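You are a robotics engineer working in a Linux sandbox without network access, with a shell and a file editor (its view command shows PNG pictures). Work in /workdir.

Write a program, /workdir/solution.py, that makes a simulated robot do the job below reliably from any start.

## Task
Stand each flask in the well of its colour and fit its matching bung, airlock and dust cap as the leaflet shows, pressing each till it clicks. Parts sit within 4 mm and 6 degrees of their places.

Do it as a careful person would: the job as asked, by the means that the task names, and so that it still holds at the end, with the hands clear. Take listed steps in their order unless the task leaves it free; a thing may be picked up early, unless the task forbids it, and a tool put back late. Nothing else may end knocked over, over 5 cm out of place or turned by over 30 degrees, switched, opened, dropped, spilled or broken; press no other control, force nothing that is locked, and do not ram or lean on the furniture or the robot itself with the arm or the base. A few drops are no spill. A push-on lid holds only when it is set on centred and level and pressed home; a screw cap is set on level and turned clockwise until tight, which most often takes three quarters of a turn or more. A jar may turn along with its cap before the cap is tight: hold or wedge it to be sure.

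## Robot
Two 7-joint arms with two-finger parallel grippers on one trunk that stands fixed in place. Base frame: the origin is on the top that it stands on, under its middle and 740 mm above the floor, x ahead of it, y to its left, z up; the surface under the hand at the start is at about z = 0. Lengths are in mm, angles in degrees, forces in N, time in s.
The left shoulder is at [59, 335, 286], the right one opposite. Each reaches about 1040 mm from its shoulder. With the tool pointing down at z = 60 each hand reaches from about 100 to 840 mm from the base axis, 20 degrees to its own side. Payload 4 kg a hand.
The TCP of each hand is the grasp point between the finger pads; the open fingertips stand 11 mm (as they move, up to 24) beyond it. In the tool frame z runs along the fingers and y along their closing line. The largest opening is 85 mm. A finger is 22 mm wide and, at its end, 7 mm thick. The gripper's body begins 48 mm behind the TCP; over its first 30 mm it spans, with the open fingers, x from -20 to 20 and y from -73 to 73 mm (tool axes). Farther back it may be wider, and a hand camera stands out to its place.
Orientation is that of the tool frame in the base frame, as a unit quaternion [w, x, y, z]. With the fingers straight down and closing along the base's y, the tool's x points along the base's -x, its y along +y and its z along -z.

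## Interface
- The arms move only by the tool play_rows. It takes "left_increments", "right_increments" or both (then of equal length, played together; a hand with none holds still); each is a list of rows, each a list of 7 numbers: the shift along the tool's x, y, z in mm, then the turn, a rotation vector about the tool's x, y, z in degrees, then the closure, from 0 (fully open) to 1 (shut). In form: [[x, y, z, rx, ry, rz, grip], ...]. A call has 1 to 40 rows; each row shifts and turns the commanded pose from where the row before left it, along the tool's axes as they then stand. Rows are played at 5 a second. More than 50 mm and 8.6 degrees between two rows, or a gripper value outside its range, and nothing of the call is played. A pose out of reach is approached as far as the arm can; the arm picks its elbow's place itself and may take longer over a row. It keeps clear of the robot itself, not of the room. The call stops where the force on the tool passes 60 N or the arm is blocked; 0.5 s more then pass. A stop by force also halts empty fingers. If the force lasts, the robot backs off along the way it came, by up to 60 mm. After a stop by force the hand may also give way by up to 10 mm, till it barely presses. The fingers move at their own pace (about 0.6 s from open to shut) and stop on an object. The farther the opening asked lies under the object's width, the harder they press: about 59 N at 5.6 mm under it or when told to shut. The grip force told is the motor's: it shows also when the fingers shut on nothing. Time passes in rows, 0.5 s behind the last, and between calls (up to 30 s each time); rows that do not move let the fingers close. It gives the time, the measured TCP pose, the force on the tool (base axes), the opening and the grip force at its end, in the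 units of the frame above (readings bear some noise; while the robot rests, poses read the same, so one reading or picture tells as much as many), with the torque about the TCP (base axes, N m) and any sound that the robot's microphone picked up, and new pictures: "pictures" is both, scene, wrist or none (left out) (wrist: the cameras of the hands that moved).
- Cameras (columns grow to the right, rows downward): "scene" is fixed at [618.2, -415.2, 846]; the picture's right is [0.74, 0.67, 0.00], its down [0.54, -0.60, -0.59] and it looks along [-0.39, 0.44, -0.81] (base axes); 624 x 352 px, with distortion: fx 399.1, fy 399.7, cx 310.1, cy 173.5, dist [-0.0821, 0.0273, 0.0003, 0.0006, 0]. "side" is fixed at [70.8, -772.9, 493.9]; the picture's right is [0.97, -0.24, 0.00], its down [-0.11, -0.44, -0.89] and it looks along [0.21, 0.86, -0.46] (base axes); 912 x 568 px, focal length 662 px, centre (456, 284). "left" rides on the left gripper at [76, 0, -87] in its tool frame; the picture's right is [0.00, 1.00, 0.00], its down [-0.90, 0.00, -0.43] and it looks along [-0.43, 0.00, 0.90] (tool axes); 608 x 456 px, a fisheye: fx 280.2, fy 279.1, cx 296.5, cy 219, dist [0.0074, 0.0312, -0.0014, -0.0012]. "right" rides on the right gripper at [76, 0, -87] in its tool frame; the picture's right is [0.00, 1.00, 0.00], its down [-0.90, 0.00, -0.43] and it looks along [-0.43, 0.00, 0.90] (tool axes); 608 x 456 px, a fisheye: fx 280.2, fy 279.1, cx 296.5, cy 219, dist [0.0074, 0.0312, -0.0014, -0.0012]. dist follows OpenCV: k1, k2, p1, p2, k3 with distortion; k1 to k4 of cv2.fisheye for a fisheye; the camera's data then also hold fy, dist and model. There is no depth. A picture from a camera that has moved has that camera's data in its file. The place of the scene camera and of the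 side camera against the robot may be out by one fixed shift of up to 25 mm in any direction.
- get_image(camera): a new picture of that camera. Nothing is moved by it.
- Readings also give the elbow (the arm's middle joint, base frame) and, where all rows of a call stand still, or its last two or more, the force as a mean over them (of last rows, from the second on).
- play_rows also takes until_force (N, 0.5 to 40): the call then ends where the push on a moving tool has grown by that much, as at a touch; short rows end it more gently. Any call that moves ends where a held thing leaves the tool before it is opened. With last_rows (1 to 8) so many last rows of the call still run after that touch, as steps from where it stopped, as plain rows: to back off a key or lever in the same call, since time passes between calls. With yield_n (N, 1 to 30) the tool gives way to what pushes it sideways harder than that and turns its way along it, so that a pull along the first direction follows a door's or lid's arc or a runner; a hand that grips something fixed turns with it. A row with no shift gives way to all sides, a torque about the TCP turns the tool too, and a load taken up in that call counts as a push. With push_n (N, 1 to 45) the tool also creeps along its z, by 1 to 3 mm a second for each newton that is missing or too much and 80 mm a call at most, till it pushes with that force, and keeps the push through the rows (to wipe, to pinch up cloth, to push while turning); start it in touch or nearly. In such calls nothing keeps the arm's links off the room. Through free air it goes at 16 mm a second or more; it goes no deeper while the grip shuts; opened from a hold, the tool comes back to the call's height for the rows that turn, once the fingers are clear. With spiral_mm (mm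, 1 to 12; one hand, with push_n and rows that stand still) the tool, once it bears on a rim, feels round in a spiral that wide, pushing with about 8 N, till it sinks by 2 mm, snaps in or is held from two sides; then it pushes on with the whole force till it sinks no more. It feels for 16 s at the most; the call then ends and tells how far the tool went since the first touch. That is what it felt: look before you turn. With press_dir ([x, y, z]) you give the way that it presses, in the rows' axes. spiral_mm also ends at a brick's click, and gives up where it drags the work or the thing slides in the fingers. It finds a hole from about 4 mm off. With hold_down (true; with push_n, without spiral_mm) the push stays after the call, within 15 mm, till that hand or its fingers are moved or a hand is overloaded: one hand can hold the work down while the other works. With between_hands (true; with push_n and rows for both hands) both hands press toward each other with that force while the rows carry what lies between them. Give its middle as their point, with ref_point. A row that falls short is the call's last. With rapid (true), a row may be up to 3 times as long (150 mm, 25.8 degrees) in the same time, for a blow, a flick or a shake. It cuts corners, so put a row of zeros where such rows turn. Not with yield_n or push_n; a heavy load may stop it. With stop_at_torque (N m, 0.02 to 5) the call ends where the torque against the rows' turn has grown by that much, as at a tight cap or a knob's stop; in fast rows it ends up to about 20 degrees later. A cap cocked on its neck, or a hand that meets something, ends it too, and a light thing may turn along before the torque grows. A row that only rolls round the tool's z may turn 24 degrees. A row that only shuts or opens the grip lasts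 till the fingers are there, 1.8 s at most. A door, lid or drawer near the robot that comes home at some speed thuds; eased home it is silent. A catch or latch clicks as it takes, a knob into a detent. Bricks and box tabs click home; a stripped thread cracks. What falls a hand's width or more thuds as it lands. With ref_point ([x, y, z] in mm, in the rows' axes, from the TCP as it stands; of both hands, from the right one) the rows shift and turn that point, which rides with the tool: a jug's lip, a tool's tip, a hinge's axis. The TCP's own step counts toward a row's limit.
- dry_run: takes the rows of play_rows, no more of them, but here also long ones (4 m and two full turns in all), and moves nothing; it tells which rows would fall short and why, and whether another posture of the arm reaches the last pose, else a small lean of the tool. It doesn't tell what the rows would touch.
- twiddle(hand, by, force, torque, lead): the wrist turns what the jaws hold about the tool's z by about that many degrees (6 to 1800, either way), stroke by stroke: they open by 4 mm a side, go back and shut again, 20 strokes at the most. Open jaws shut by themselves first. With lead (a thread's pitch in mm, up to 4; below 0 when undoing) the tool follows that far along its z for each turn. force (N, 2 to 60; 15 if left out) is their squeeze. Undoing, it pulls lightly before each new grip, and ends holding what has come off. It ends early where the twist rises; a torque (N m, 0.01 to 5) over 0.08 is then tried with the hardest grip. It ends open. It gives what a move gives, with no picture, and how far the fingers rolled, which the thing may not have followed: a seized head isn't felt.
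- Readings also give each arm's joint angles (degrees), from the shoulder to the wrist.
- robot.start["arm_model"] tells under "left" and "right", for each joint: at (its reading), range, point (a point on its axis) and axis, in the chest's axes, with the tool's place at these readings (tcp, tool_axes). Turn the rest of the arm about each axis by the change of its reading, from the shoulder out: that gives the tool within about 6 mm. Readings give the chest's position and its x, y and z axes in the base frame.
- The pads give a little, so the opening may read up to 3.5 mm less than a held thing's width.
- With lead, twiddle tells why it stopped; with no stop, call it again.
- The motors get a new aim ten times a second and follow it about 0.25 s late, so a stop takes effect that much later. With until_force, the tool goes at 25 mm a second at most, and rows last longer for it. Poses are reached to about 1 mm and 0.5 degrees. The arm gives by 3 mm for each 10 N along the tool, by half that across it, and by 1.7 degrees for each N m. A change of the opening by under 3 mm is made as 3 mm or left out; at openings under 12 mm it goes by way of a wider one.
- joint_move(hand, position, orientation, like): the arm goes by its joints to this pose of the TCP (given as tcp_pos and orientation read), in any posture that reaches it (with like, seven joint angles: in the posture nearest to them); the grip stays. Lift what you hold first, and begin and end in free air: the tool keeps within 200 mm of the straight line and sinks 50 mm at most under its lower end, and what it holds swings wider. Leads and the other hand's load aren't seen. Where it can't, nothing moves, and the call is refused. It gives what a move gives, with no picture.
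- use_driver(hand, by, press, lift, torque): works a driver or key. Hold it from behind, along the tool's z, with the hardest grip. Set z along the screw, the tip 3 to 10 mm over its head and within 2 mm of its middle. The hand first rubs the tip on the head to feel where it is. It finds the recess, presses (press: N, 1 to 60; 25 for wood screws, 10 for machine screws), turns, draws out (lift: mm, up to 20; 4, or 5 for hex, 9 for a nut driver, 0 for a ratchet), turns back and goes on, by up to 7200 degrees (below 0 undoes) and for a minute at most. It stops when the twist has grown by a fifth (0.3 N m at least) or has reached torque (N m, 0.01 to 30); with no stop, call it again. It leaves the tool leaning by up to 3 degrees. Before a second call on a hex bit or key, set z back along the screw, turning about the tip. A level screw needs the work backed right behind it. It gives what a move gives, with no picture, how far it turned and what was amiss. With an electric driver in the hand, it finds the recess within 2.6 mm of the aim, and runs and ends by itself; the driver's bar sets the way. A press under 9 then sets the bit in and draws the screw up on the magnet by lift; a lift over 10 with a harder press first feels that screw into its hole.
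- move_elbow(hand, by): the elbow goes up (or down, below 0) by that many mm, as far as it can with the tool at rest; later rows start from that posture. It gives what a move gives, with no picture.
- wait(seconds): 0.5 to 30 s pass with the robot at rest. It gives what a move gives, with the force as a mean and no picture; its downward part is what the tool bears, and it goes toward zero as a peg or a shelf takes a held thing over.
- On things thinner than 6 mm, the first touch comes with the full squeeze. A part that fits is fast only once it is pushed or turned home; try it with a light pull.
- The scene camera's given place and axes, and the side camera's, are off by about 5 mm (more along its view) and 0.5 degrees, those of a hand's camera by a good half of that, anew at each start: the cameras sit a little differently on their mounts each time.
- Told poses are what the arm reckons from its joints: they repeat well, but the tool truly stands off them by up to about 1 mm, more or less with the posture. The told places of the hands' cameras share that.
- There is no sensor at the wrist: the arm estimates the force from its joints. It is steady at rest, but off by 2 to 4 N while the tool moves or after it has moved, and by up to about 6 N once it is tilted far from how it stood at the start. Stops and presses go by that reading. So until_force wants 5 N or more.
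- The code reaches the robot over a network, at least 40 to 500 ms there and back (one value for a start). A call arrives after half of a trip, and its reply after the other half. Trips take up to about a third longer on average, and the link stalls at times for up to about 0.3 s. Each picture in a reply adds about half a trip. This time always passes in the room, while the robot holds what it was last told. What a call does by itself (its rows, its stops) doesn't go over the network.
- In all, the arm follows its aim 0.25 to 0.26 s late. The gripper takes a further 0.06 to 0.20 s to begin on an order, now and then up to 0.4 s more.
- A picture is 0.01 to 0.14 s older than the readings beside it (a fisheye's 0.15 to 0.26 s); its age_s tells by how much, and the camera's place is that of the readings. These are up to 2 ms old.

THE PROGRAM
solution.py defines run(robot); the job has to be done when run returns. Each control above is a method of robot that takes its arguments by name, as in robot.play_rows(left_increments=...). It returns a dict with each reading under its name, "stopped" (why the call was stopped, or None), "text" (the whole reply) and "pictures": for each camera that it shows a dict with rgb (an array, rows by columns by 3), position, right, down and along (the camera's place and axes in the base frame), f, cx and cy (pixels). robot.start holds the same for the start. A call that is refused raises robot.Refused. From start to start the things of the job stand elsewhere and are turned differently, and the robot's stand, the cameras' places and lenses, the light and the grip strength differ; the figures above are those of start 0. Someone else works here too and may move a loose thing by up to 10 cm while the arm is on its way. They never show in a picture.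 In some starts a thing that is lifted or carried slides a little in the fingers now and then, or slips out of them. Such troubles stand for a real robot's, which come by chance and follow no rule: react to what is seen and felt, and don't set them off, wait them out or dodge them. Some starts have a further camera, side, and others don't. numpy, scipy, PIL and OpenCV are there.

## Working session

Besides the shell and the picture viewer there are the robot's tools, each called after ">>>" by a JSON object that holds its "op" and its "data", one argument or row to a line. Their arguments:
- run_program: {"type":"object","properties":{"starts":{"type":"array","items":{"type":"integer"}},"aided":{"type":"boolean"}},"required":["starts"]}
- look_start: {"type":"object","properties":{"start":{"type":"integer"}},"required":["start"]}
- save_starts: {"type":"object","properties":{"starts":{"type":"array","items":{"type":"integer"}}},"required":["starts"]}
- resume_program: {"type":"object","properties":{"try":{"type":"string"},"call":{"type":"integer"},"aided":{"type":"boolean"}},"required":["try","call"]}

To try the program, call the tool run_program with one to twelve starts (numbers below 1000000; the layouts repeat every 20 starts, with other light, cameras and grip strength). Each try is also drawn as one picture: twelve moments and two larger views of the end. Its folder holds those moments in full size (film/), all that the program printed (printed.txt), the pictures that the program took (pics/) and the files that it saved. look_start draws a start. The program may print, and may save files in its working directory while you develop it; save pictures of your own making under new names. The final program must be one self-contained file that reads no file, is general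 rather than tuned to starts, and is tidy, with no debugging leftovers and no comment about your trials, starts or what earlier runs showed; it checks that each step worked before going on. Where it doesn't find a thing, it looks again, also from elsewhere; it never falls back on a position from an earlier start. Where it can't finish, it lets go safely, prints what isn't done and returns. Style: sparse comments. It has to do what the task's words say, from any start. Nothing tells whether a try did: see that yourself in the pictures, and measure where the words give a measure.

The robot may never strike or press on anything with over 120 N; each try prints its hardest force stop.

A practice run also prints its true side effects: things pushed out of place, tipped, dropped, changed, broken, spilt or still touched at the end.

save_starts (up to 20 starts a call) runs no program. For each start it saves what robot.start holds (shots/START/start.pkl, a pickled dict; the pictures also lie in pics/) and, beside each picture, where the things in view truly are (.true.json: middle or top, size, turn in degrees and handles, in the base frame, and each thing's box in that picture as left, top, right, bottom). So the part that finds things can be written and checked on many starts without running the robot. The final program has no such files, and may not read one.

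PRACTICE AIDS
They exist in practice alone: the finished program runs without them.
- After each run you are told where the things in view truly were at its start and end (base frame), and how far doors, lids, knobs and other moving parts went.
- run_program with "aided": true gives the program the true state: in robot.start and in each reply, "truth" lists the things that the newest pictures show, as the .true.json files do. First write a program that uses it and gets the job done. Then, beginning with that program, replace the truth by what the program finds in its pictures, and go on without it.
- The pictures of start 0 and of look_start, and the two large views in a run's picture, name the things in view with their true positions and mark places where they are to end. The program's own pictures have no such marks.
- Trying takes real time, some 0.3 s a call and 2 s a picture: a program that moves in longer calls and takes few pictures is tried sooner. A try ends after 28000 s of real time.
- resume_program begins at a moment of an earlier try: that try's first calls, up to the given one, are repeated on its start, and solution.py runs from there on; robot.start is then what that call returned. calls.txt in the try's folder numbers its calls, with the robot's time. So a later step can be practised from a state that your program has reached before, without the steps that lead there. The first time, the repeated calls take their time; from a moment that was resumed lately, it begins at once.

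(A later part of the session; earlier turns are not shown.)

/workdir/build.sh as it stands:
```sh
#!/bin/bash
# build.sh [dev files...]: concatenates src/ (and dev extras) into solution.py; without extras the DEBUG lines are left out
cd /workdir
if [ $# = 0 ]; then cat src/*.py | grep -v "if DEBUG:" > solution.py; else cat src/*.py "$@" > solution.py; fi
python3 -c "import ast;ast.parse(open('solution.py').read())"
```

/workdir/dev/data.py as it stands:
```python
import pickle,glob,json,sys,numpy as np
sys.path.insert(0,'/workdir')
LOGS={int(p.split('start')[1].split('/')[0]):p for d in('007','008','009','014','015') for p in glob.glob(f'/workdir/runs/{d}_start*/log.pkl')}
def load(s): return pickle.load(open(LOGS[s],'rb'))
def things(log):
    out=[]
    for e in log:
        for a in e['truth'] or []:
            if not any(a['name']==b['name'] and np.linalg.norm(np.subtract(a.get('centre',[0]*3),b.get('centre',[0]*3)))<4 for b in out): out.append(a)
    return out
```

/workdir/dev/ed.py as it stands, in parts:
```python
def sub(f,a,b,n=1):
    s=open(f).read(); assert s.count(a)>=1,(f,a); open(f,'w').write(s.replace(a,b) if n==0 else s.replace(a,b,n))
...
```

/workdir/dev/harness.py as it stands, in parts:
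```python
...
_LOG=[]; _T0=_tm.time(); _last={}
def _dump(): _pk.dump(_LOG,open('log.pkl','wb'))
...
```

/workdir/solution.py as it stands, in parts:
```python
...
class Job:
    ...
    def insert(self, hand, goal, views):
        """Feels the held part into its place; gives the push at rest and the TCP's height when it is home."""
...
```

```bash
cd /workdir && cat src/60_job.py; cat dev/harness.py dev/evalp.py
```

```text
# ---------------------------------------------------------------- the job

SURVEY = ((400, 280, 260, 0), (300, 330, 250, 90), (200, 250, 250, 180), (330, 40, 230, 270), (330, 40, 230, 150), (330, 40, 230, 30))
SIGHT = unit([-0.26, 0, 0.97])
SEARCH = [np.zeros(3)] * 2 + [radius * heading(yaw) for radius, yaws in ((2.5, (0, 180, 60, 240, 120, 300)), (5, (0, 180, 90, 270)))
                              for yaw in yaws]
SQUEEZE = 6.5
AWKWARD = 22.0   # cost of a grasp beyond which moving the part first is considered
TRIES, MISHAPS = 8, 45


def viewpoints(point, distances, slopes, rolls):
    """Poses of a tool whose camera looks at a point from all round, and the camera's place in each."""
    yaw, distance, slope, roll = grid(np.arange(0, 360, 20), distances, slopes, rolls).T
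    rays = heading(yaw, 90 + slope)
    rots = frame_along(rays) @ turn(2, roll) @ frame_along(SIGHT).T
    eyes = point - distance[:, None] * rays
    return eyes - rots @ CAMERA_IN_TOOL, rots, eyes


def blocked(eyes, targets, solids):
    """For each camera place, the share of the targets that solids hide from it."""
    lines = eyes[:, None] - targets
    steps = np.linspace(40, norm(lines), 18, axis=-1)[..., None]
    return (clearance(solids, targets[:, None] + unit(lines)[:, :, None] * steps, 0.0, most=10) < 8).mean(1)


class Job:
    def __init__(self, robot):
        self.link = Link(robot)
        self.hands = left, right = Hand(self.link, "left"), Hand(self.link, "right")
        left.other, right.other = right, left
        self.scene = Scene()
        self.tries = collections.Counter()
        self.failed = collections.defaultdict(list)
        self.surveys = 0
        self.random = np.random.default_rng(0)
        self.unsure = None   # the place of the part last worked on, till that has worked

    # looking

    def make_room(self, hand):
        try:
            hand.other.park(self.scene.solids())
        except NoWay:
            hand.park(self.scene.solids())
            hand.other.park(self.scene.solids())

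    def go(self, hand, posture):
        self.make_room(hand)
        hand.travel(posture, self.scene.solids())

    def survey(self):
        """Views of the whole table from both hands, from other places each time."""
        views, random, stray = [], self.random, min(self.surveys, 1)
        self.surveys += 1
        for hand in sorted(self.hands, key=lambda hand: hand.position[2] + 100 * hand.arm.side):
            self.make_room(hand)
            hand.grip(FULL_OPENING)
            for x, y, z, yaw in SURVEY:
                position = [x, hand.arm.side * y + 30, z] + stray * random.uniform(-1, 1, 3) * [50, 70, 0]
                rot = tool_down(hand.arm.side * yaw + stray * random.uniform(-30, 30), stray * random.uniform(0, 20))
                posture = hand.best_posture(position + np.outer((0, 50, 90), UP), rot[None], self.scene.solids(), (0, 100, 200))
                if posture is not None:
                    self.go(hand, posture)
                    views.append(hand.look())
        return views

    def look_at(self, hand, point, distance, count, slope=50):
        """Views of a point from different sides."""
        self.make_room(hand)
        hand.grip(FULL_OPENING)
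        positions, rots, eyes = viewpoints(point, [distance], slope + np.array([-5, 15, 35]), [180])
        things = [solid for solid in self.scene.solids() if solid.distance(point[None])[0] > 0]
        costs = 80 * blocked(eyes, point[None], things + hand.arm.column + hand.other.arm.column)
        costs += np.abs(angle_between(eyes - point, UP) - 90 + slope) + self.random.uniform(0, 15, len(eyes))
        views = []
        for _ in range(count):
            posture = hand.best_posture(positions, rots, self.scene.solids(), costs)
            if posture is not None:
                self.go(hand, posture)
                views.append(hand.look())
                costs += 4 * np.maximum(50 - angle_between(eyes - point, views[-1].origin - point), 0)
        return views

    def watch(self, hand, goal):
        """Brings the other hand's camera to where it sees the held part and its goal from the side."""
        held, watcher = hand.held, hand.other
        targets = np.array([held.at(0), held.centre, goal.at(0) + (goal.kind.entry + 2) * UP, goal.centre + goal.kind.entry * UP])
        point, distance = targets.mean(0), 150 + 1.8 * goal.kind.extent
        positions, rots, eyes = viewpoints(point, (distance, distance + 60), (15, 30, 45), (0, 90, 180, 270))
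        rays = unit(point - eyes)
        costs = 500 * blocked(eyes, targets, self.scene.solids() + hand.bulk()) + 0.7 * norm(eyes - point)
        costs += 250 * np.abs(np.abs(rays @ hand.rot[:, 1]) - 0.7) + 100 * np.abs(rays[:, 2] + 0.4)
        path = hand.arm.shifted(hand.posture, np.outer((0, -HOVER / 2, -HOVER - 10), UP))
        solids = self.scene.solids() + [solid for posture in path[np.isfinite(path).all(1)] for solid in hand.arm.solids(posture, hand.balls(), 20)]
        watcher.grip(FULL_OPENING)
        for _ in range(3):
            posture = watcher.best_posture(positions, rots, solids, costs)
            if posture is None:
                return
            try:
                return watcher.travel(posture, self.scene.solids())
            except NoWay:
                costs += 300 * (norm(positions - watcher.arm.forward(posture)[0]) < 90)

    def look_with_both(self):
        return [hand.look() for hand in self.hands]

    def take_stock(self, near):
        """Finds the loose parts anew: those near a place, or all of them."""
        scene = self.scene
        if near is not None:
            views = self.look_at(self.hands[int(near[1] < 0)], near * [1, 1, 0] + 25 * UP, 330, 4)
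            scene.forget(views, near, 130)
            scene.find_parts(views)
            if not scene.missing():
                return
        views, settled = [], False
        for _ in range(3):
            views += self.survey()
            if not settled and scene.find_fixtures(views):
                scene.forget(views, np.zeros(3), np.inf)
                settled = True
            if settled:
                scene.find_parts(views)
                if not scene.missing():
                    return
        if not settled:
            raise Setback("the stand did not show")

    def inspect(self, hand, key):
        """Takes a close look at a loose part; gives the views."""
        scene, part = self.scene, self.scene.parts[key]
        views = self.look_at(hand, part.centre, 150 + 1.7 * part.kind.extent, 2 if scene.rests(part) and self.tries[key] < 2 else 3)
        if len(views) < 2:
            return views
        found, score = max(scene.best_pose(views, part), scene.identify(views, part.colour, [part.kind], part.centre), key=lambda fit: fit[1])
        if DEBUG: print("   seed", round(float(score), 2))
        if score < (0.3 if part.kind is FLASK else 0.4) - 0.04 * min(scene.doubts(part), 2):
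            scene.mirages.append(part)
            raise Setback(f"the {part} is not where it was")
        scene.parts[key] = found
        return views

    def check_grasp(self, hand, views):
        """Measures how the part sits between the fingers, if both cameras have it in sight."""
        part = hand.held
        if min(view.sharpness(part.centre) for view in views) < 0.3:
            return
        rays, screens, fits = self.scene.rays(views, part, 18, part.kind.extent / 20), self.scene.screens(part), []
        slipped = rough_fit(rays, part, np.array([5, 0.5, 5]), (0, 12, 0), hand.rot)
        for guess, swing, trust in ((part, 0.05 * part.kind.extent, 1.0), (slipped, 5, 0.92)):
            fit, clarity = fine_fit(guess, views, (3, 1, 3), (0.5, swing, 0.5), hand.rot, screens, reaches=(3, 1.5))
            fits.append((trust * np.sqrt(clarity) * rays.match(fit)[0], fit))
        score, fit = max(fits, key=lambda entry: entry[0])
        if DEBUG: print("  grasp scores", [round(float(s), 2) for s, _ in fits])
        if score > 0.2:
            hand.grasp = replace(hand.grasp, part=fit.seen_from(hand.position, hand.rot))

    def aim(self, hand, views, goal):
        """The pose in which the held part is at its goal, from where the views show what it goes into."""
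        scene = self.scene
        if goal.kind is FLASK:
            offsets = [mark_offset(view, scene.stand, along, colour) for view in views for colour, along in scene.wells.items()]
            offset = np.median([offset for offset in offsets if offset is not None] or [np.zeros(3)], 0)
        else:
            base = scene.seated(KINDS[KINDS.index(goal.kind) - 1], goal.colour)
            fit = fine_fit(base, views, (1.5, 1.5, 0.7), (0.4, 0.4, 0), solids=scene.screens(base) + hand.held.solids(), reaches=(3, 1.5))[0]
            offset = fit.at(base.kind.length) - base.at(base.kind.length)
        if DEBUG: print("  aim", offset.round(1))
        return hand.pose_for(replace(goal, centre=goal.centre + offset))

    # handling

    def pick(self, hand, stance, key, views):
        scene, planned = self.scene, self.scene.parts[key]
        self.failed[key].append((stance.position, stance.rot))
        hand.grip(stance.opening)
        self.go(hand, stance.posture)
        view = hand.look()
        if scene.denies([view], planned):
            raise Setback(f"the {planned} is not where it was")
        part = scene.parts[key] = scene.refined(views + [view], planned)
        if norm(part.centre - planned.centre) > 4 or angle_between(part.axis, planned.axis) > 8:
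            raise Setback(f"the {planned} has shifted")
        rot = least_turn(planned.axis, part.axis) @ stance.rot
        position = part.centre - rot @ stance.grasp.part.centre
        hand.come_down(position, rot)
        hand.reach(position, rot, within=0.8)
        hand.grip(stance.grasp.width - SQUEEZE)
        if not hand.holds() or hand.opening > stance.grasp.width + 2.5:
            hand.grip(stance.opening)
            raise Setback(f"the fingers missed the {part}")
        grasp, held = stance.grasp, part.seen_from(hand.position, hand.rot)
        hand.grasp = replace(grasp, part=replace(held, centre=np.where([1, 0, 1], held.centre, grasp.part.centre),
                                                 axis=grasp.part.axis.round() if grasp.endwise else grasp.part.axis))
        del scene.parts[key]
        hand.shift(HOVER * UP)

    def hover(self, hand, goal, stance=None):
        """Brings the held part over a goal; gives the stance there and the views."""
        for _ in range(3):
            stance = stance or Planner(self.scene, goal, self.hands).placing(hand, goal)
            if stance is None:
                break
            self.go(hand, stance.posture)
            self.watch(hand, goal)
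            views = self.look_with_both()
            self.check_grasp(hand, views)
            now, planned = hand.grasp.part, stance.grasp.part
            if norm((now.centre - planned.centre)[::2]) < 3.5 and angle_between(now.axis, planned.axis) < 6:
                return stance, views
            stance = None
        raise Setback(f"the {goal} sits badly in the fingers")

    def release(self, hand, stance, part):
        hand.grasp = None
        hand.grip(stance.opening)
        self.scene.parts[part.key] = part
        hand.shift(HOVER * UP)

    def set_down(self, hand, goal, stance=None):
        stance = self.hover(hand, goal, stance)[0]
        position, rot = hand.pose_for(goal)
        hand.come_down(position + 12 * UP, rot)
        rest = hand.push
        hand.lower(18, 6, step=2)
        hand.ease(rest)
        self.release(hand, stance, goal)

    def insert(self, hand, goal, views):
        """Feels round till the held part sinks well under the rim; gives the push at rest and the TCP's height when it is home."""
        entry = goal.kind.entry
        above = (entry + 6) * UP
        home, rot = self.aim(hand, views, goal)
        hand.come_down(home + above + 4 * UP, rot)
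        offsets, touches = list(SEARCH), []
        while offsets:
            offset, views = offsets.pop(0), self.look_with_both()
            self.check_grasp(hand, views)
            home, rot = self.aim(hand, views, goal)
            hand.reach(home + offset + above, rot)
            rest = hand.push
            hand.lower(above[2] + 4, 6)
            touches.append((hand.position[2] - home[2], offset))
            rim = np.clip(max(height for height, _ in touches), entry, entry + 4.5)
            if touches[-1][0] < rim - 0.52 * entry:
                return rest, home[2]
            offsets[:0] = [offset for height, offset in touches if height < rim - 0.52 * entry][:1]
            touches = [touch for touch in touches if touch[0] >= rim - 0.52 * entry]
            hand.shift((home + above + 4 - hand.position) * UP)
        self.unsure = None
        raise Setback(f"the {goal} did not go in")

    def press_from_above(self, hand, part):
        """Presses a part home with the tips of the shut fingers; tells whether it is home."""
        hand.grip(0)
        top = part.at(part.kind.length) + fingertip_reach(0) * UP
        posture = hand.best_posture((top + 45 * UP)[None], tool_down(np.arange(0, 360, 30)), self.scene.solids())
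        if posture is None:
            return False
        self.go(hand, posture)
        hand.reach(top + 20 * UP, hand.rot)
        rest, clicks = hand.push, self.link.clicks
        hand.lower(24, 6)
        home = hand.press(rest, top[2] - 4, clicks) or abs(hand.position[2] - top[2]) < 1.2
        hand.shift(50 * UP)
        return home

    def fit(self, hand, stance, goal):
        scene = self.scene
        stance, views = self.hover(hand, goal, stance)
        if goal.kind is not FLASK and scene.denies(views, scene.seated(KINDS[KINDS.index(goal.kind) - 1], goal.colour)):
            self.unsure = None
            raise Setback(f"what takes the {goal} is not in its place")
        clicks = self.link.clicks
        rest, height = self.insert(hand, goal, views)
        if goal.kind is FLASK:
            hand.lower(hand.position[2] - height + 4, 6)
            home = hand.position[2] - height < 5
            hand.ease(rest)
        else:
            hand.grip(0)
            home = hand.press(rest, height - 4, clicks)
        self.release(hand, stance, goal)
        self.unsure = goal.centre
        if scene.denies(self.look_with_both(), goal):
            raise Setback(f"the {goal} did not stay in its place")
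        if home:
            scene.fitted.add(goal.key)

    def settle(self, hand, part):
        """Finishes a part that already stands in its place."""
        goal = self.scene.parts[part.key] = self.scene.seated(*part.key)
        if part.kind is not FLASK and not self.press_from_above(hand, goal):
            raise Setback(f"the {goal} did not go home")
        self.scene.fitted.add(goal.key)

    # deciding

    def direct_plan(self, part, hands):
        planner = Planner(self.scene, part, hands, self.failed[part.key])
        return None if planner.buried() else planner.best(fitting_grasps(part.kind), self.scene.seated(*part.key))

    def moving_plan(self, part, hands):
        """A plan to move a part to where it can be taken well, and that pose; or None."""
        planner = Planner(self.scene, part, hands, self.failed[part.key])
        if not planner.can_take():
            return None
        for berth in self.scene.berths(part):
            plan = planner.best(grasps_of(part.kind), berth)
            if plan is not None and self.direct_plan(berth, self.hands) is not None:
                return plan, berth
        return None

    def hindrances(self, part):
        """The loose parts that keep a part from being taken, the nearest first."""
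        beside = [other for key, other in self.scene.parts.items()
                  if key not in self.scene.fitted and other is not part and self.tries[key] < 3 and norm(other.centre - part.centre) < 150]
        if beside and Planner(self.scene, part, self.hands, gone=[other.key for other in beside]).can_take():
            yield from sorted(beside, key=lambda other: norm(other.centre - part.centre))

    def choose(self, keys):
        """The next part to handle and the hand for it: one that can be fitted, else one to move out of a tight spot."""
        parts = sorted((self.scene.parts[key] for key in keys), key=lambda part: (self.tries[part.key], part.axis[2]))
        for part in parts:
            if self.scene.sits(part, 10):
                return part.key, self.hands[int(part.centre[1] < 0)], True
        for part in parts:
            plan = self.direct_plan(part, self.hands)
            if plan is not None:
                return part.key, plan[0], True
        for part in itertools.chain(parts, *map(self.hindrances, parts)):
            plan = self.moving_plan(part, self.hands)
            if plan is not None:
                return part.key, plan[0][0], part.key in keys
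        return parts[0].key, self.hands[int(parts[0].centre[1] < 0)], True

    def handle(self, key, hand, due):
        views = self.inspect(hand, key)
        part = self.scene.parts[key]
        if due and self.scene.sits(part):
            return self.settle(hand, part)
        direct = (self.direct_plan(part, [hand]) or self.direct_plan(part, [hand.other])) if due else None
        moving = self.moving_plan(part, self.hands) if direct is None or direct[1].cost > AWKWARD else None
        if moving and (direct is None or moving[0][1].cost < direct[1].cost - 5):
            (hand, take, place), berth = moving
            self.pick(hand, take, key, views)
            self.set_down(hand, berth, place)
        elif direct:
            hand, take, place = direct
            self.pick(hand, take, key, views)
            self.fit(hand, place, self.scene.seated(*key))
        else:
            raise Setback(f"there is no way to take the {part}")

    def due(self):
        """The parts of the earliest step that is still open and can be worked on."""
        scene = self.scene
        for under, kind in zip((None, *KINDS), KINDS):
            keys = [(kind, colour) for colour in COLOURS if (kind, colour) not in scene.fitted and (kind, colour) in scene.parts
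                    and self.tries[kind, colour] < TRIES and (under is None or (under, colour) in scene.fitted)]
            if keys:
                return keys
        return []

    def put_away(self, hand):
        """Sets down what a hand holds: well placed if it can, else as it is on the nearest free ground."""
        planner = Planner(self.scene, hand.held, self.hands)
        berths = list(self.scene.berths(hand.held))
        for berth in berths:
            stance = planner.placing(hand, berth)
            if stance is not None:
                with contextlib.suppress(Setback):
                    return self.set_down(hand, berth, stance)
                break
        if hand.grasp is None or not hand.holds():
            return
        spots = np.unique([berth.centre * [1, 1, 0] + 200 * UP for berth in berths], axis=0).reshape(-1, 1, 3)
        rots = turn(2, np.arange(0, 360, 30)) @ least_turn(hand.rot[:, 2], -UP) @ hand.rot
        posture = hand.best_posture(spots - rots @ hand.grasp.part.centre, rots, self.scene.solids())
        if posture is not None:
            with contextlib.suppress(NoWay):
                self.go(hand, posture)
        rest = hand.push
        any(hand.lower(150, 6, step=5) for _ in range(4))
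        hand.ease(rest)
        self.unsure = hand.held.centre
        hand.grasp = None
        hand.grip(hand.opening + 12)
        hand.shift(HOVER * UP)

    def let_go(self):
        """Frees the hands and raises them."""
        for hand in self.hands:
            if not hand.holds():
                hand.grasp = None
            elif hand.grasp is None:
                hand.grip(hand.opening + 12)
            if hand.position[2] < 290:
                hand.shift(min(60, 290 - hand.position[2]) * UP)
            if hand.grasp is not None:
                self.put_away(hand)

    def all_in_place(self):
        """Looks the stand over; what is gone from its place counts as loose again."""
        middle = self.scene.stand.point([0, 0, 150])
        views = self.look_at(self.hands[int(middle[1] < 0)], middle, 300, 3, slope=35)
        self.scene.forget(views, middle, 0)
        return not self.scene.missing()

    def step(self):
        key, hand, due = self.choose(self.due())
        self.tries[key] += 1
        self.unsure = self.scene.parts[key].centre
        self.handle(key, hand, due)
        self.unsure = None

    def work(self):
        rounds = 0
        for _ in range(MISHAPS):
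            try:
                self.let_go()
                self.take_stock(self.unsure)
                while self.due():
                    self.step()
                rounds += 1
                if self.all_in_place() or rounds == 3:
                    return
            except Setback as setback:
                print(f"{setback}; looking again")

    def finish(self):
        with contextlib.suppress(Setback):
            self.let_go()
        for hand in self.hands:
            with contextlib.suppress(Setback):
                hand.park(self.scene.solids())
        undone = [f"{colour} {kind.name}" for kind in KINDS for colour in COLOURS if (kind, colour) not in self.scene.fitted]
        print("Not done: " + ", ".join(undone) if undone else "All parts are fitted.")


def run(robot):
    job = Job(robot)
    try:
        job.work()
    finally:
        job.finish()

# ---- dev harness (never part of the final file)
import pickle as _pk, time as _tm, zlib as _zl
DEBUG=True
_LOG=[]; _T0=_tm.time(); _last={}
def _dump(): _pk.dump(_LOG,open('log.pkl','wb'))
def _wrap(cls,name,before=None,after=None):
    f=getattr(cls,name)
    def g(self,*a,**k):
        if before: before(self,*a,**k)
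        r=f(self,*a,**k)
        if after: after(self,r,*a,**k)
        return r
    setattr(cls,name,g)
_n=[0]
def _call(self,r,control,**k):
    _n[0]+=1; _last['t']=self.reply.get('time_s')
    if control=='get_image': _last['truth']=(r.get('truth') or [])+(_last.get('truth') or [] if _last.get('img')==_n[0]-1 else []); _last['img']=_n[0]
    elif r.get('heard') and r['heard']!='snap' or r['stopped'] and 'until_force' not in k: _say('   !',control,r.get('heard'),(r['stopped'] or '')[:110])
_wrap(Link,'call',after=_call)
_F=open('dbg.txt','w'); _print=print
def _say(*a): _print(f"[{_n[0]} {_last.get('t',0):.0f}s]",*a,file=_F,flush=True)
def print(*a):
    _say('>>>',*a)
    if not str(a[0]).startswith(('denies','  ')): _print(f"[{_n[0]}]",*a,flush=True)
def _pt(p): return None if p is None else (p.kind.name,p.colour,p.centre,p.axis)
def _look(self,v):
    pic=dict(v.picture); pic['rgb']=cv2.imencode('.png',pic['rgb'])[1]; S=_last['job'].scene
    _LOG.append(dict(n=_n[0],tag=_last.get('tag'),cam=self.name,pic=pic,truth=_last.get('truth'),r={k:v for k,v in self.link.reply.items() if k not in('pictures','truth','arm_model')},
        mount=self.camera.mount.copy(),gain=self.camera.gain.copy(),held=_pt(self.grasp and self.grasp.part),oheld=_pt(self.other.grasp and self.other.grasp.part),parts=[_pt(p) for p in S.parts.values()],fitted=[(k.name,c) for k,c in S.fitted],
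        fix=S.stand and dict(board=vars(S.board),stand=vars(S.stand),leaflet=vars(S.leaflet),wells=S.wells)))
    v.n=len(_LOG)-1
_wrap(Hand,'look',after=_look)
def _err(p):
    T=[a for a in _last.get('truth') or [] if a['name'].endswith(p.kind.name)]; c=p.at(p.kind.length/2)
    s=f"{np.round(c,1)} t{angle_between(p.axis,UP):.0f}"
    if T: t=min(T,key=lambda a:norm(c-a['centre'])); s+=f" err {np.round(c-t['centre'],1)} t{t['tilt']}"
    return s
def _tag(t): return lambda self,*a,**k:_last.update(tag=t,job=self)
for _f in('survey','inspect','pick','hover','take_stock','release','all_in_place'): _wrap(Job,_f,before=_tag(_f))
_wrap(Job,'take_stock',after=lambda self,r,*a:(_say('stock',len(self.scene.parts),'cpu %.0f'%_tm.process_time()),_dump()))
_wrap(Job,'inspect',after=lambda self,r,hand,key:_say('inspect',self.scene.parts[key],f'#{len(_LOG)-1}',_err(self.scene.parts[key])))
def _pick(self,hand,st,key,views):
    g=st.grasp.part; _say(f"  pick {hand.name} w{st.grasp.width:.0f} slant {np.degrees(np.arctan2(g.axis[0],-g.axis[2])):.0f} tilt {angle_between(st.rot[:,2],-UP):.0f} open {st.opening:.0f} cost {st.cost:.1f}")
_wrap(Job,'pick',before=_pick)
_wrap(Scene,'refined',after=lambda self,r,views,part:_say('  refined',r and _err(r),r and np.round(r.centre-part.centre,1)))
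_wrap(Job,'check_grasp',before=lambda self,hand,views:_last.update(g=hand.grasp.part),
      after=lambda self,r,hand,views:_say(f'  held #{views[0].n} w{hand.opening} f{hand.reading("gripper_force")}',_err(hand.held),'change',np.round(hand.grasp.part.centre-_last['g'].centre,1),'%.1f deg'%angle_between(hand.grasp.part.axis,_last['g'].axis),_truemiss(hand)))
def _truemiss(hand):
    p=hand.held; T=[a for a in _last.get('truth') or [] if a['name'].endswith('flask')]; S=_last['job'].scene; w=S.seated(FLASK,p.colour).centre
    t=T and min(T,key=lambda a:norm((w-a['centre'])[:2])); return '' if not T or p.kind is FLASK else 'flask at %s'%np.round((t['centre']-w)[:2],1)
_wrap(Hand,'pose_for',after=lambda self,r,goal:_last.update(home=r[0]))
_wrap(Hand,'lower',after=lambda self,r,*a,**k:self.grasp and (r or a[1]<8) and _say('    lower',r,'to',np.round(self.position-_last['home'],1),'F',self.reading('force')))
_wrap(Hand,'ease',before=lambda self,rest:_last.update(peak=self.push-rest))
_wrap(Hand,'press',after=lambda self,r,*a:_say('    press',r,'peak %.0f'%_last['peak'],'at',np.round(self.position-_last['home'],1),'w',self.opening,self.reading('gripper_force')))
def _hop(self,r,posture,*a):
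    d=np.abs(self.posture-posture).max()
    if d>10: _say('    posture off',np.round(posture),np.round(self.posture))
_wrap(Hand,'hop',after=_hop)
_c0=Link.call
def _c1(self,control,**k):
    try: return _c0(self,control,**k)
    except Refusal as e:
        _say('   refused',str(e)[:260],np.round(k.get('like',0)),np.round(k.get('position',0))); raise
Link.call=_c1
_wrap(Arm,'route',before=lambda *a:_last.update(rt=_tm.process_time()),after=lambda self,r,a,b,*x:(r is None or len(r)>3 or _tm.process_time()-_last['rt']>1) and _say('   route',r and len(r),'%.1fs'%(_tm.process_time()-_last['rt']),np.round(a),np.round(b)))
_wrap(Job,'set_down',before=lambda self,hand,goal,*a:_say('  set down',goal,np.round(goal.centre),np.round(goal.axis,2)))
_wrap(Job,'finish',before=lambda self:_dump(),after=lambda self,r:print('end real %.0f cpu %.0f'%(_tm.time()-_T0,_tm.process_time())))
_run=run
def run(robot):
    try: _run(robot)
    finally: _dump()
import sys,glob,time; sys.path.insert(0,'dev')
from data import *
DEBUG='-v' in sys.argv
exec(''.join(open(f).read() for f in sorted(glob.glob('src/[1234]*.py'))))
ST=pickle.load(open('shots/0/start.pkl','rb')); ARMS={n:Arm(ST['arm_model'][n],np.array(ST['chest position'])) for n in('left','right')}
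def views_of(L):
    C={'left':Camera(),'right':Camera()}; V=[]
    for e in L:
        o='left' if e['cam']=='right' else 'right'
        V.append(View(C[e['cam']],e['pic'],ARMS['left'].column+ARMS['right'].column+ARMS[o].solids(np.array(e['r'][o+'_joint angles']),rough_tool_balls(85)),[]))
    return C,V
def compare(p,T):
    c=p.at(p.kind.length/2); t=min([a for a in T if a['name'].endswith(p.kind.name)],key=lambda a:norm(c-a['centre']))
    return c-t['centre'],angle_between(p.axis,UP),t
if __name__=='__main__':
    for s in [int(a) for a in sys.argv[1:] if a.isdigit()] or sorted(LOGS):
        L=load(s); T=things(L); C,V=views_of(L); S=Scene(); t0=time.time(); ok=S.find_fixtures(V); t1=time.time()
        g=lambda n:[a for a in T if a['name'].endswith(n)][0]
        def d(sp,n,off=0): a=g(n); return np.round([*(sp.point([0,off,0])[:2]-a['centre'][:2]),(sp.yaw-a['yaw']+180)%360-180],1)
        print(s,ok,end=' ')
        if not ok: print(); continue
        if DEBUG or s in(23,27): print('board',d(S.board,'board'),'stand',d(S.stand,'stand'),'leaf',d(S.leaflet,'leaflet',96.5),end=' ')
        if DEBUG: print([np.round(c.mount,2) for c in C.values()],S.wells)
        S.find_parts(V); print('n',len(S.parts),'t %.0f %.0f'%(t1-t0,time.time()-t1))
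        E=[]
        for p in S.parts.values():
            e,tilt,t=compare(p,T); E.append([*e,tilt-t['tilt']])
            if DEBUG or norm(e)>2.2 or abs(tilt-t['tilt'])>4: print('    ',str(p).ljust(16),np.round(e,1),'tilt %.1f'%tilt,t['tilt'])
        S.cloth_=None; pickle.dump(dict(board=vars(S.board),stand=vars(S.stand),leaflet=vars(S.leaflet),wells=S.wells,cloth=[vars(c) for c in S.cloth],parts=[(p.kind.name,p.colour,p.centre,p.axis) for p in S.parts.values()],mounts={n:(c.mount,c.gain) for n,c in C.items()}),open(f'/tmp/scene{s}.pkl','wb'))
```

```bash
cd /workdir && export OMP_NUM_THREADS=1 && (timeout 550 python3 dev/evalp.py 20 22 23 25 27 > /tmp/e1.txt 2>&1 & timeout 550 python3 dev/evalp.py 29 31 33 35 38 > /tmp/e2.txt 2>&1; wait); cat /tmp/e1.txt /tmp/e2.txt; cat dev/lg.py | head -50; cat dev/drop.py; df -h /workdir | tail -1
```

```text
20 True n 12 t 6 11
22 True n 12 t 4 11
     green dust cap   [ 1.   0.5 -1.8] tilt 18.1 23
23 True board [-0.5 -1.8 -0.1] stand [-0.3 -0.3 -0.1] leaf [ 0.1 -0.2  0.1] n 12 t 4 12
25 True n 12 t 4 12
27 True board [0.5 0.8 0.1] stand [ 0.7 -0.   0. ] leaf [ 2.5 -2.6 -0.2] n 12 t 4 14
     green dust cap   [ 0.8 -0.7  0.2] tilt 16.5 21
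29 True n 12 t 5 12
31 True n 12 t 4 11
     green dust cap   [ 0.  -0.3 -0.4] tilt 19.9 26
33 True n 12 t 4 11
     yellow dust cap  [ 0.6  0.3 -0.1] tilt 19.5 25
35 True n 12 t 4 12
     yellow airlock   [-2.7 -0.2 -0.2] tilt 90.0 90
38 True n 12 t 5 12
     green dust cap   [0.  0.3 0. ] tilt 22.0 26
"""Helpers on a run's log: from lg import *; R=Run('016_start26')"""
import glob,pickle,numpy as np,cv2,os,sys
os.chdir('/workdir')
exec(''.join(open(f).read() for f in sorted(glob.glob('src/*.py')))); DEBUG=False
exec(open('dev/model0.py').read())
KN={k.name:k for k in KINDS}
def P(t): return None if t is None else Part(KN[t[0]],t[1],t[2],t[3])
class Run:
    def __init__(s,name):
        s.L=pickle.load(open(glob.glob(f'runs/{name}*/log.pkl')[0],'rb')); s.arms={h:Arm(MODEL0[h],np.array([0.1,0.1,285.9])) for h in('left','right')}
    def img(s,i): return cv2.imdecode(s.L[i]['pic']['rgb'],1)
    def pose(s,i,h=None):
        e=s.L[i]; h=h or e['cam']; return np.array(e['r'][h+'_tcp_pos']),Rotation.from_quat(np.roll(e['r'][h+'_orientation'],-1)).as_matrix()
    def view(s,i,cam=None):
        e=s.L[i]; c=cam or Camera()
        if cam is None: c.mount=e['mount']; c.gain=e['gain']
        pic=dict(e['pic']); pic['rgb']=s.img(i); h=e['cam']; o='left' if h=='right' else 'right'; r=e['r']
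        f=[]
        for n in('left','right'):
            p,rot=s.pose(i,n); w=r[n+'_opening']; f+=[Box(p+rot@[0,sd*(w/2+7),fingertip_reach(w)-22],[11.5,7,22.5],rot) for sd in(-1,1)]
        b=tool_balls(round(r[o+'_opening']))
        return View(c,pic,s.arms[o].column+s.arms[o].solids(np.array(r[o+'_joint angles']),b[b[:,3]>5])+s.arms[h].column,f)
    def scene(s,i):
        e=s.L[i]; S=Scene(); f=e['fix']; S.board,S.stand,S.leaflet=(Spot(**f[k]) for k in('board','stand','leaflet')); S.wells=f['wells']; b=S.board
        S.supports=[b.box([0,0,0],[*BOARD_HALF,BOARD_TOP]),b.box([232.5,25,0],[57.5,60,RACK_TOP]),S.stand.box([0,0,0],[*STAND_HALF,STAND_TOP])]
        S.parts={P(t).key:P(t) for t in e['parts']}; S.fitted={(KN[k],c) for k,c in e['fitted']}; return S
    def held(s,i):
        e=s.L[i]; h=P(e['held']); o=P(e.get('oheld'))
        return h.moved(*s.pose(i)) if h else o and o.moved(*s.pose(i,'left' if e['cam']=='right' else 'right'))
    def tile(s,i,parts=(),centre=None,radius=None,size=300,gain=1.0):
        v=s.view(i); im=np.clip(s.img(i)*gain,0,255).astype(np.uint8)
        if centre is None: x0,y0,k=0,0,size/456; W=int(608*k)
        else:
            u,w=v.project(np.array([centre],float)); r=radius*280/norm(centre-v.origin); k=size/(2*r); x0,y0=u[0]-r,w[0]-r; W=size
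        im=cv2.warpAffine(im,np.array([[k,0,-x0*k],[0,k,-y0*k]],float),(W,size),flags=cv2.INTER_CUBIC if k>1 else cv2.INTER_AREA)
        for p in parts:
            pts=wires(v,p,[])[0]
            if len(pts):
                for a,b in zip(*v.project(pts)): cv2.circle(im,(int((a-x0)*k),int((b-y0)*k)),1,(0,255,255),-1)
        cv2.putText(im,str(i),(3,14),0,0.5,(255,255,255),1); return im
def sheet(tiles,cols=4,name='a.png'):
    h=max(t.shape[0] for t in tiles); w=max(t.shape[1] for t in tiles); rows=-(-len(tiles)//cols); out=np.zeros((rows*h,min(cols,len(tiles))*w,3),np.uint8)
    for i,t in enumerate(tiles): out[i//cols*h:i//cols*h+t.shape[0],i%cols*w:i%cols*w+t.shape[1]]=t
    cv2.imwrite(name,out[...,::-1])

# practice only: lets go of some carried parts so that the recovery gets exercised
_rnd=np.random.default_rng(); _drops={(k,COLOURS[_rnd.integers(3)]) for k in (BUNG,AIRLOCK,CAP)}
_hop0=Hand.hop
def _hop1(self,posture,splits=4):
    p=self.grasp and self.grasp.part
    if p and p.key in _drops and splits==4:
        _drops.remove(p.key); _hop0(self,self.posture+(posture-self.posture)*_rnd.uniform(0.1,1))
        print('dropping',p,self.position.round()); self.grip(self.opening+8); self.check_hold()
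    return _hop0(self,posture,splits)
Hand.hop=_hop1
/dev/vda        252G  2.3G   79G   3% /
```

```bash
cd /workdir && python3 - <<'E'
import sys; sys.path.insert(0,'dev')
from ed import *
sub('dev/harness.py',"def _dump(): _pk.dump(_LOG,open('log.pkl','wb'))","""def _dump():
    for i in range(0,len(_LOG),50): _pk.dump(_LOG[i:i+50],open('log%02d.pkl'%(i//50),'wb'))""")
sub('dev/lg.py',"s.L=pickle.load(open(glob.glob(f'runs/{name}*/log.pkl')[0],'rb'));","s.L=[e for f in sorted(glob.glob(f'runs/{name}*/log*.pkl')) for e in pickle.load(open(f,'rb'))];")
E
cat dev/ed.py; ./build.sh dev/harness.py && wc solution.py
```

```text
def sub(f,a,b,n=1):
    s=open(f).read(); assert s.count(a)>=1,(f,a); open(f,'w').write(s.replace(a,b) if n==0 else s.replace(a,b,n))
def cut(f,a,b,new):
    s=open(f).read(); i=s.index(a); j=s.index(b,i) if b else len(s); open(f,'w').write(s[:i]+new+s[j:])
  2036  12419 106028 solution.py
```

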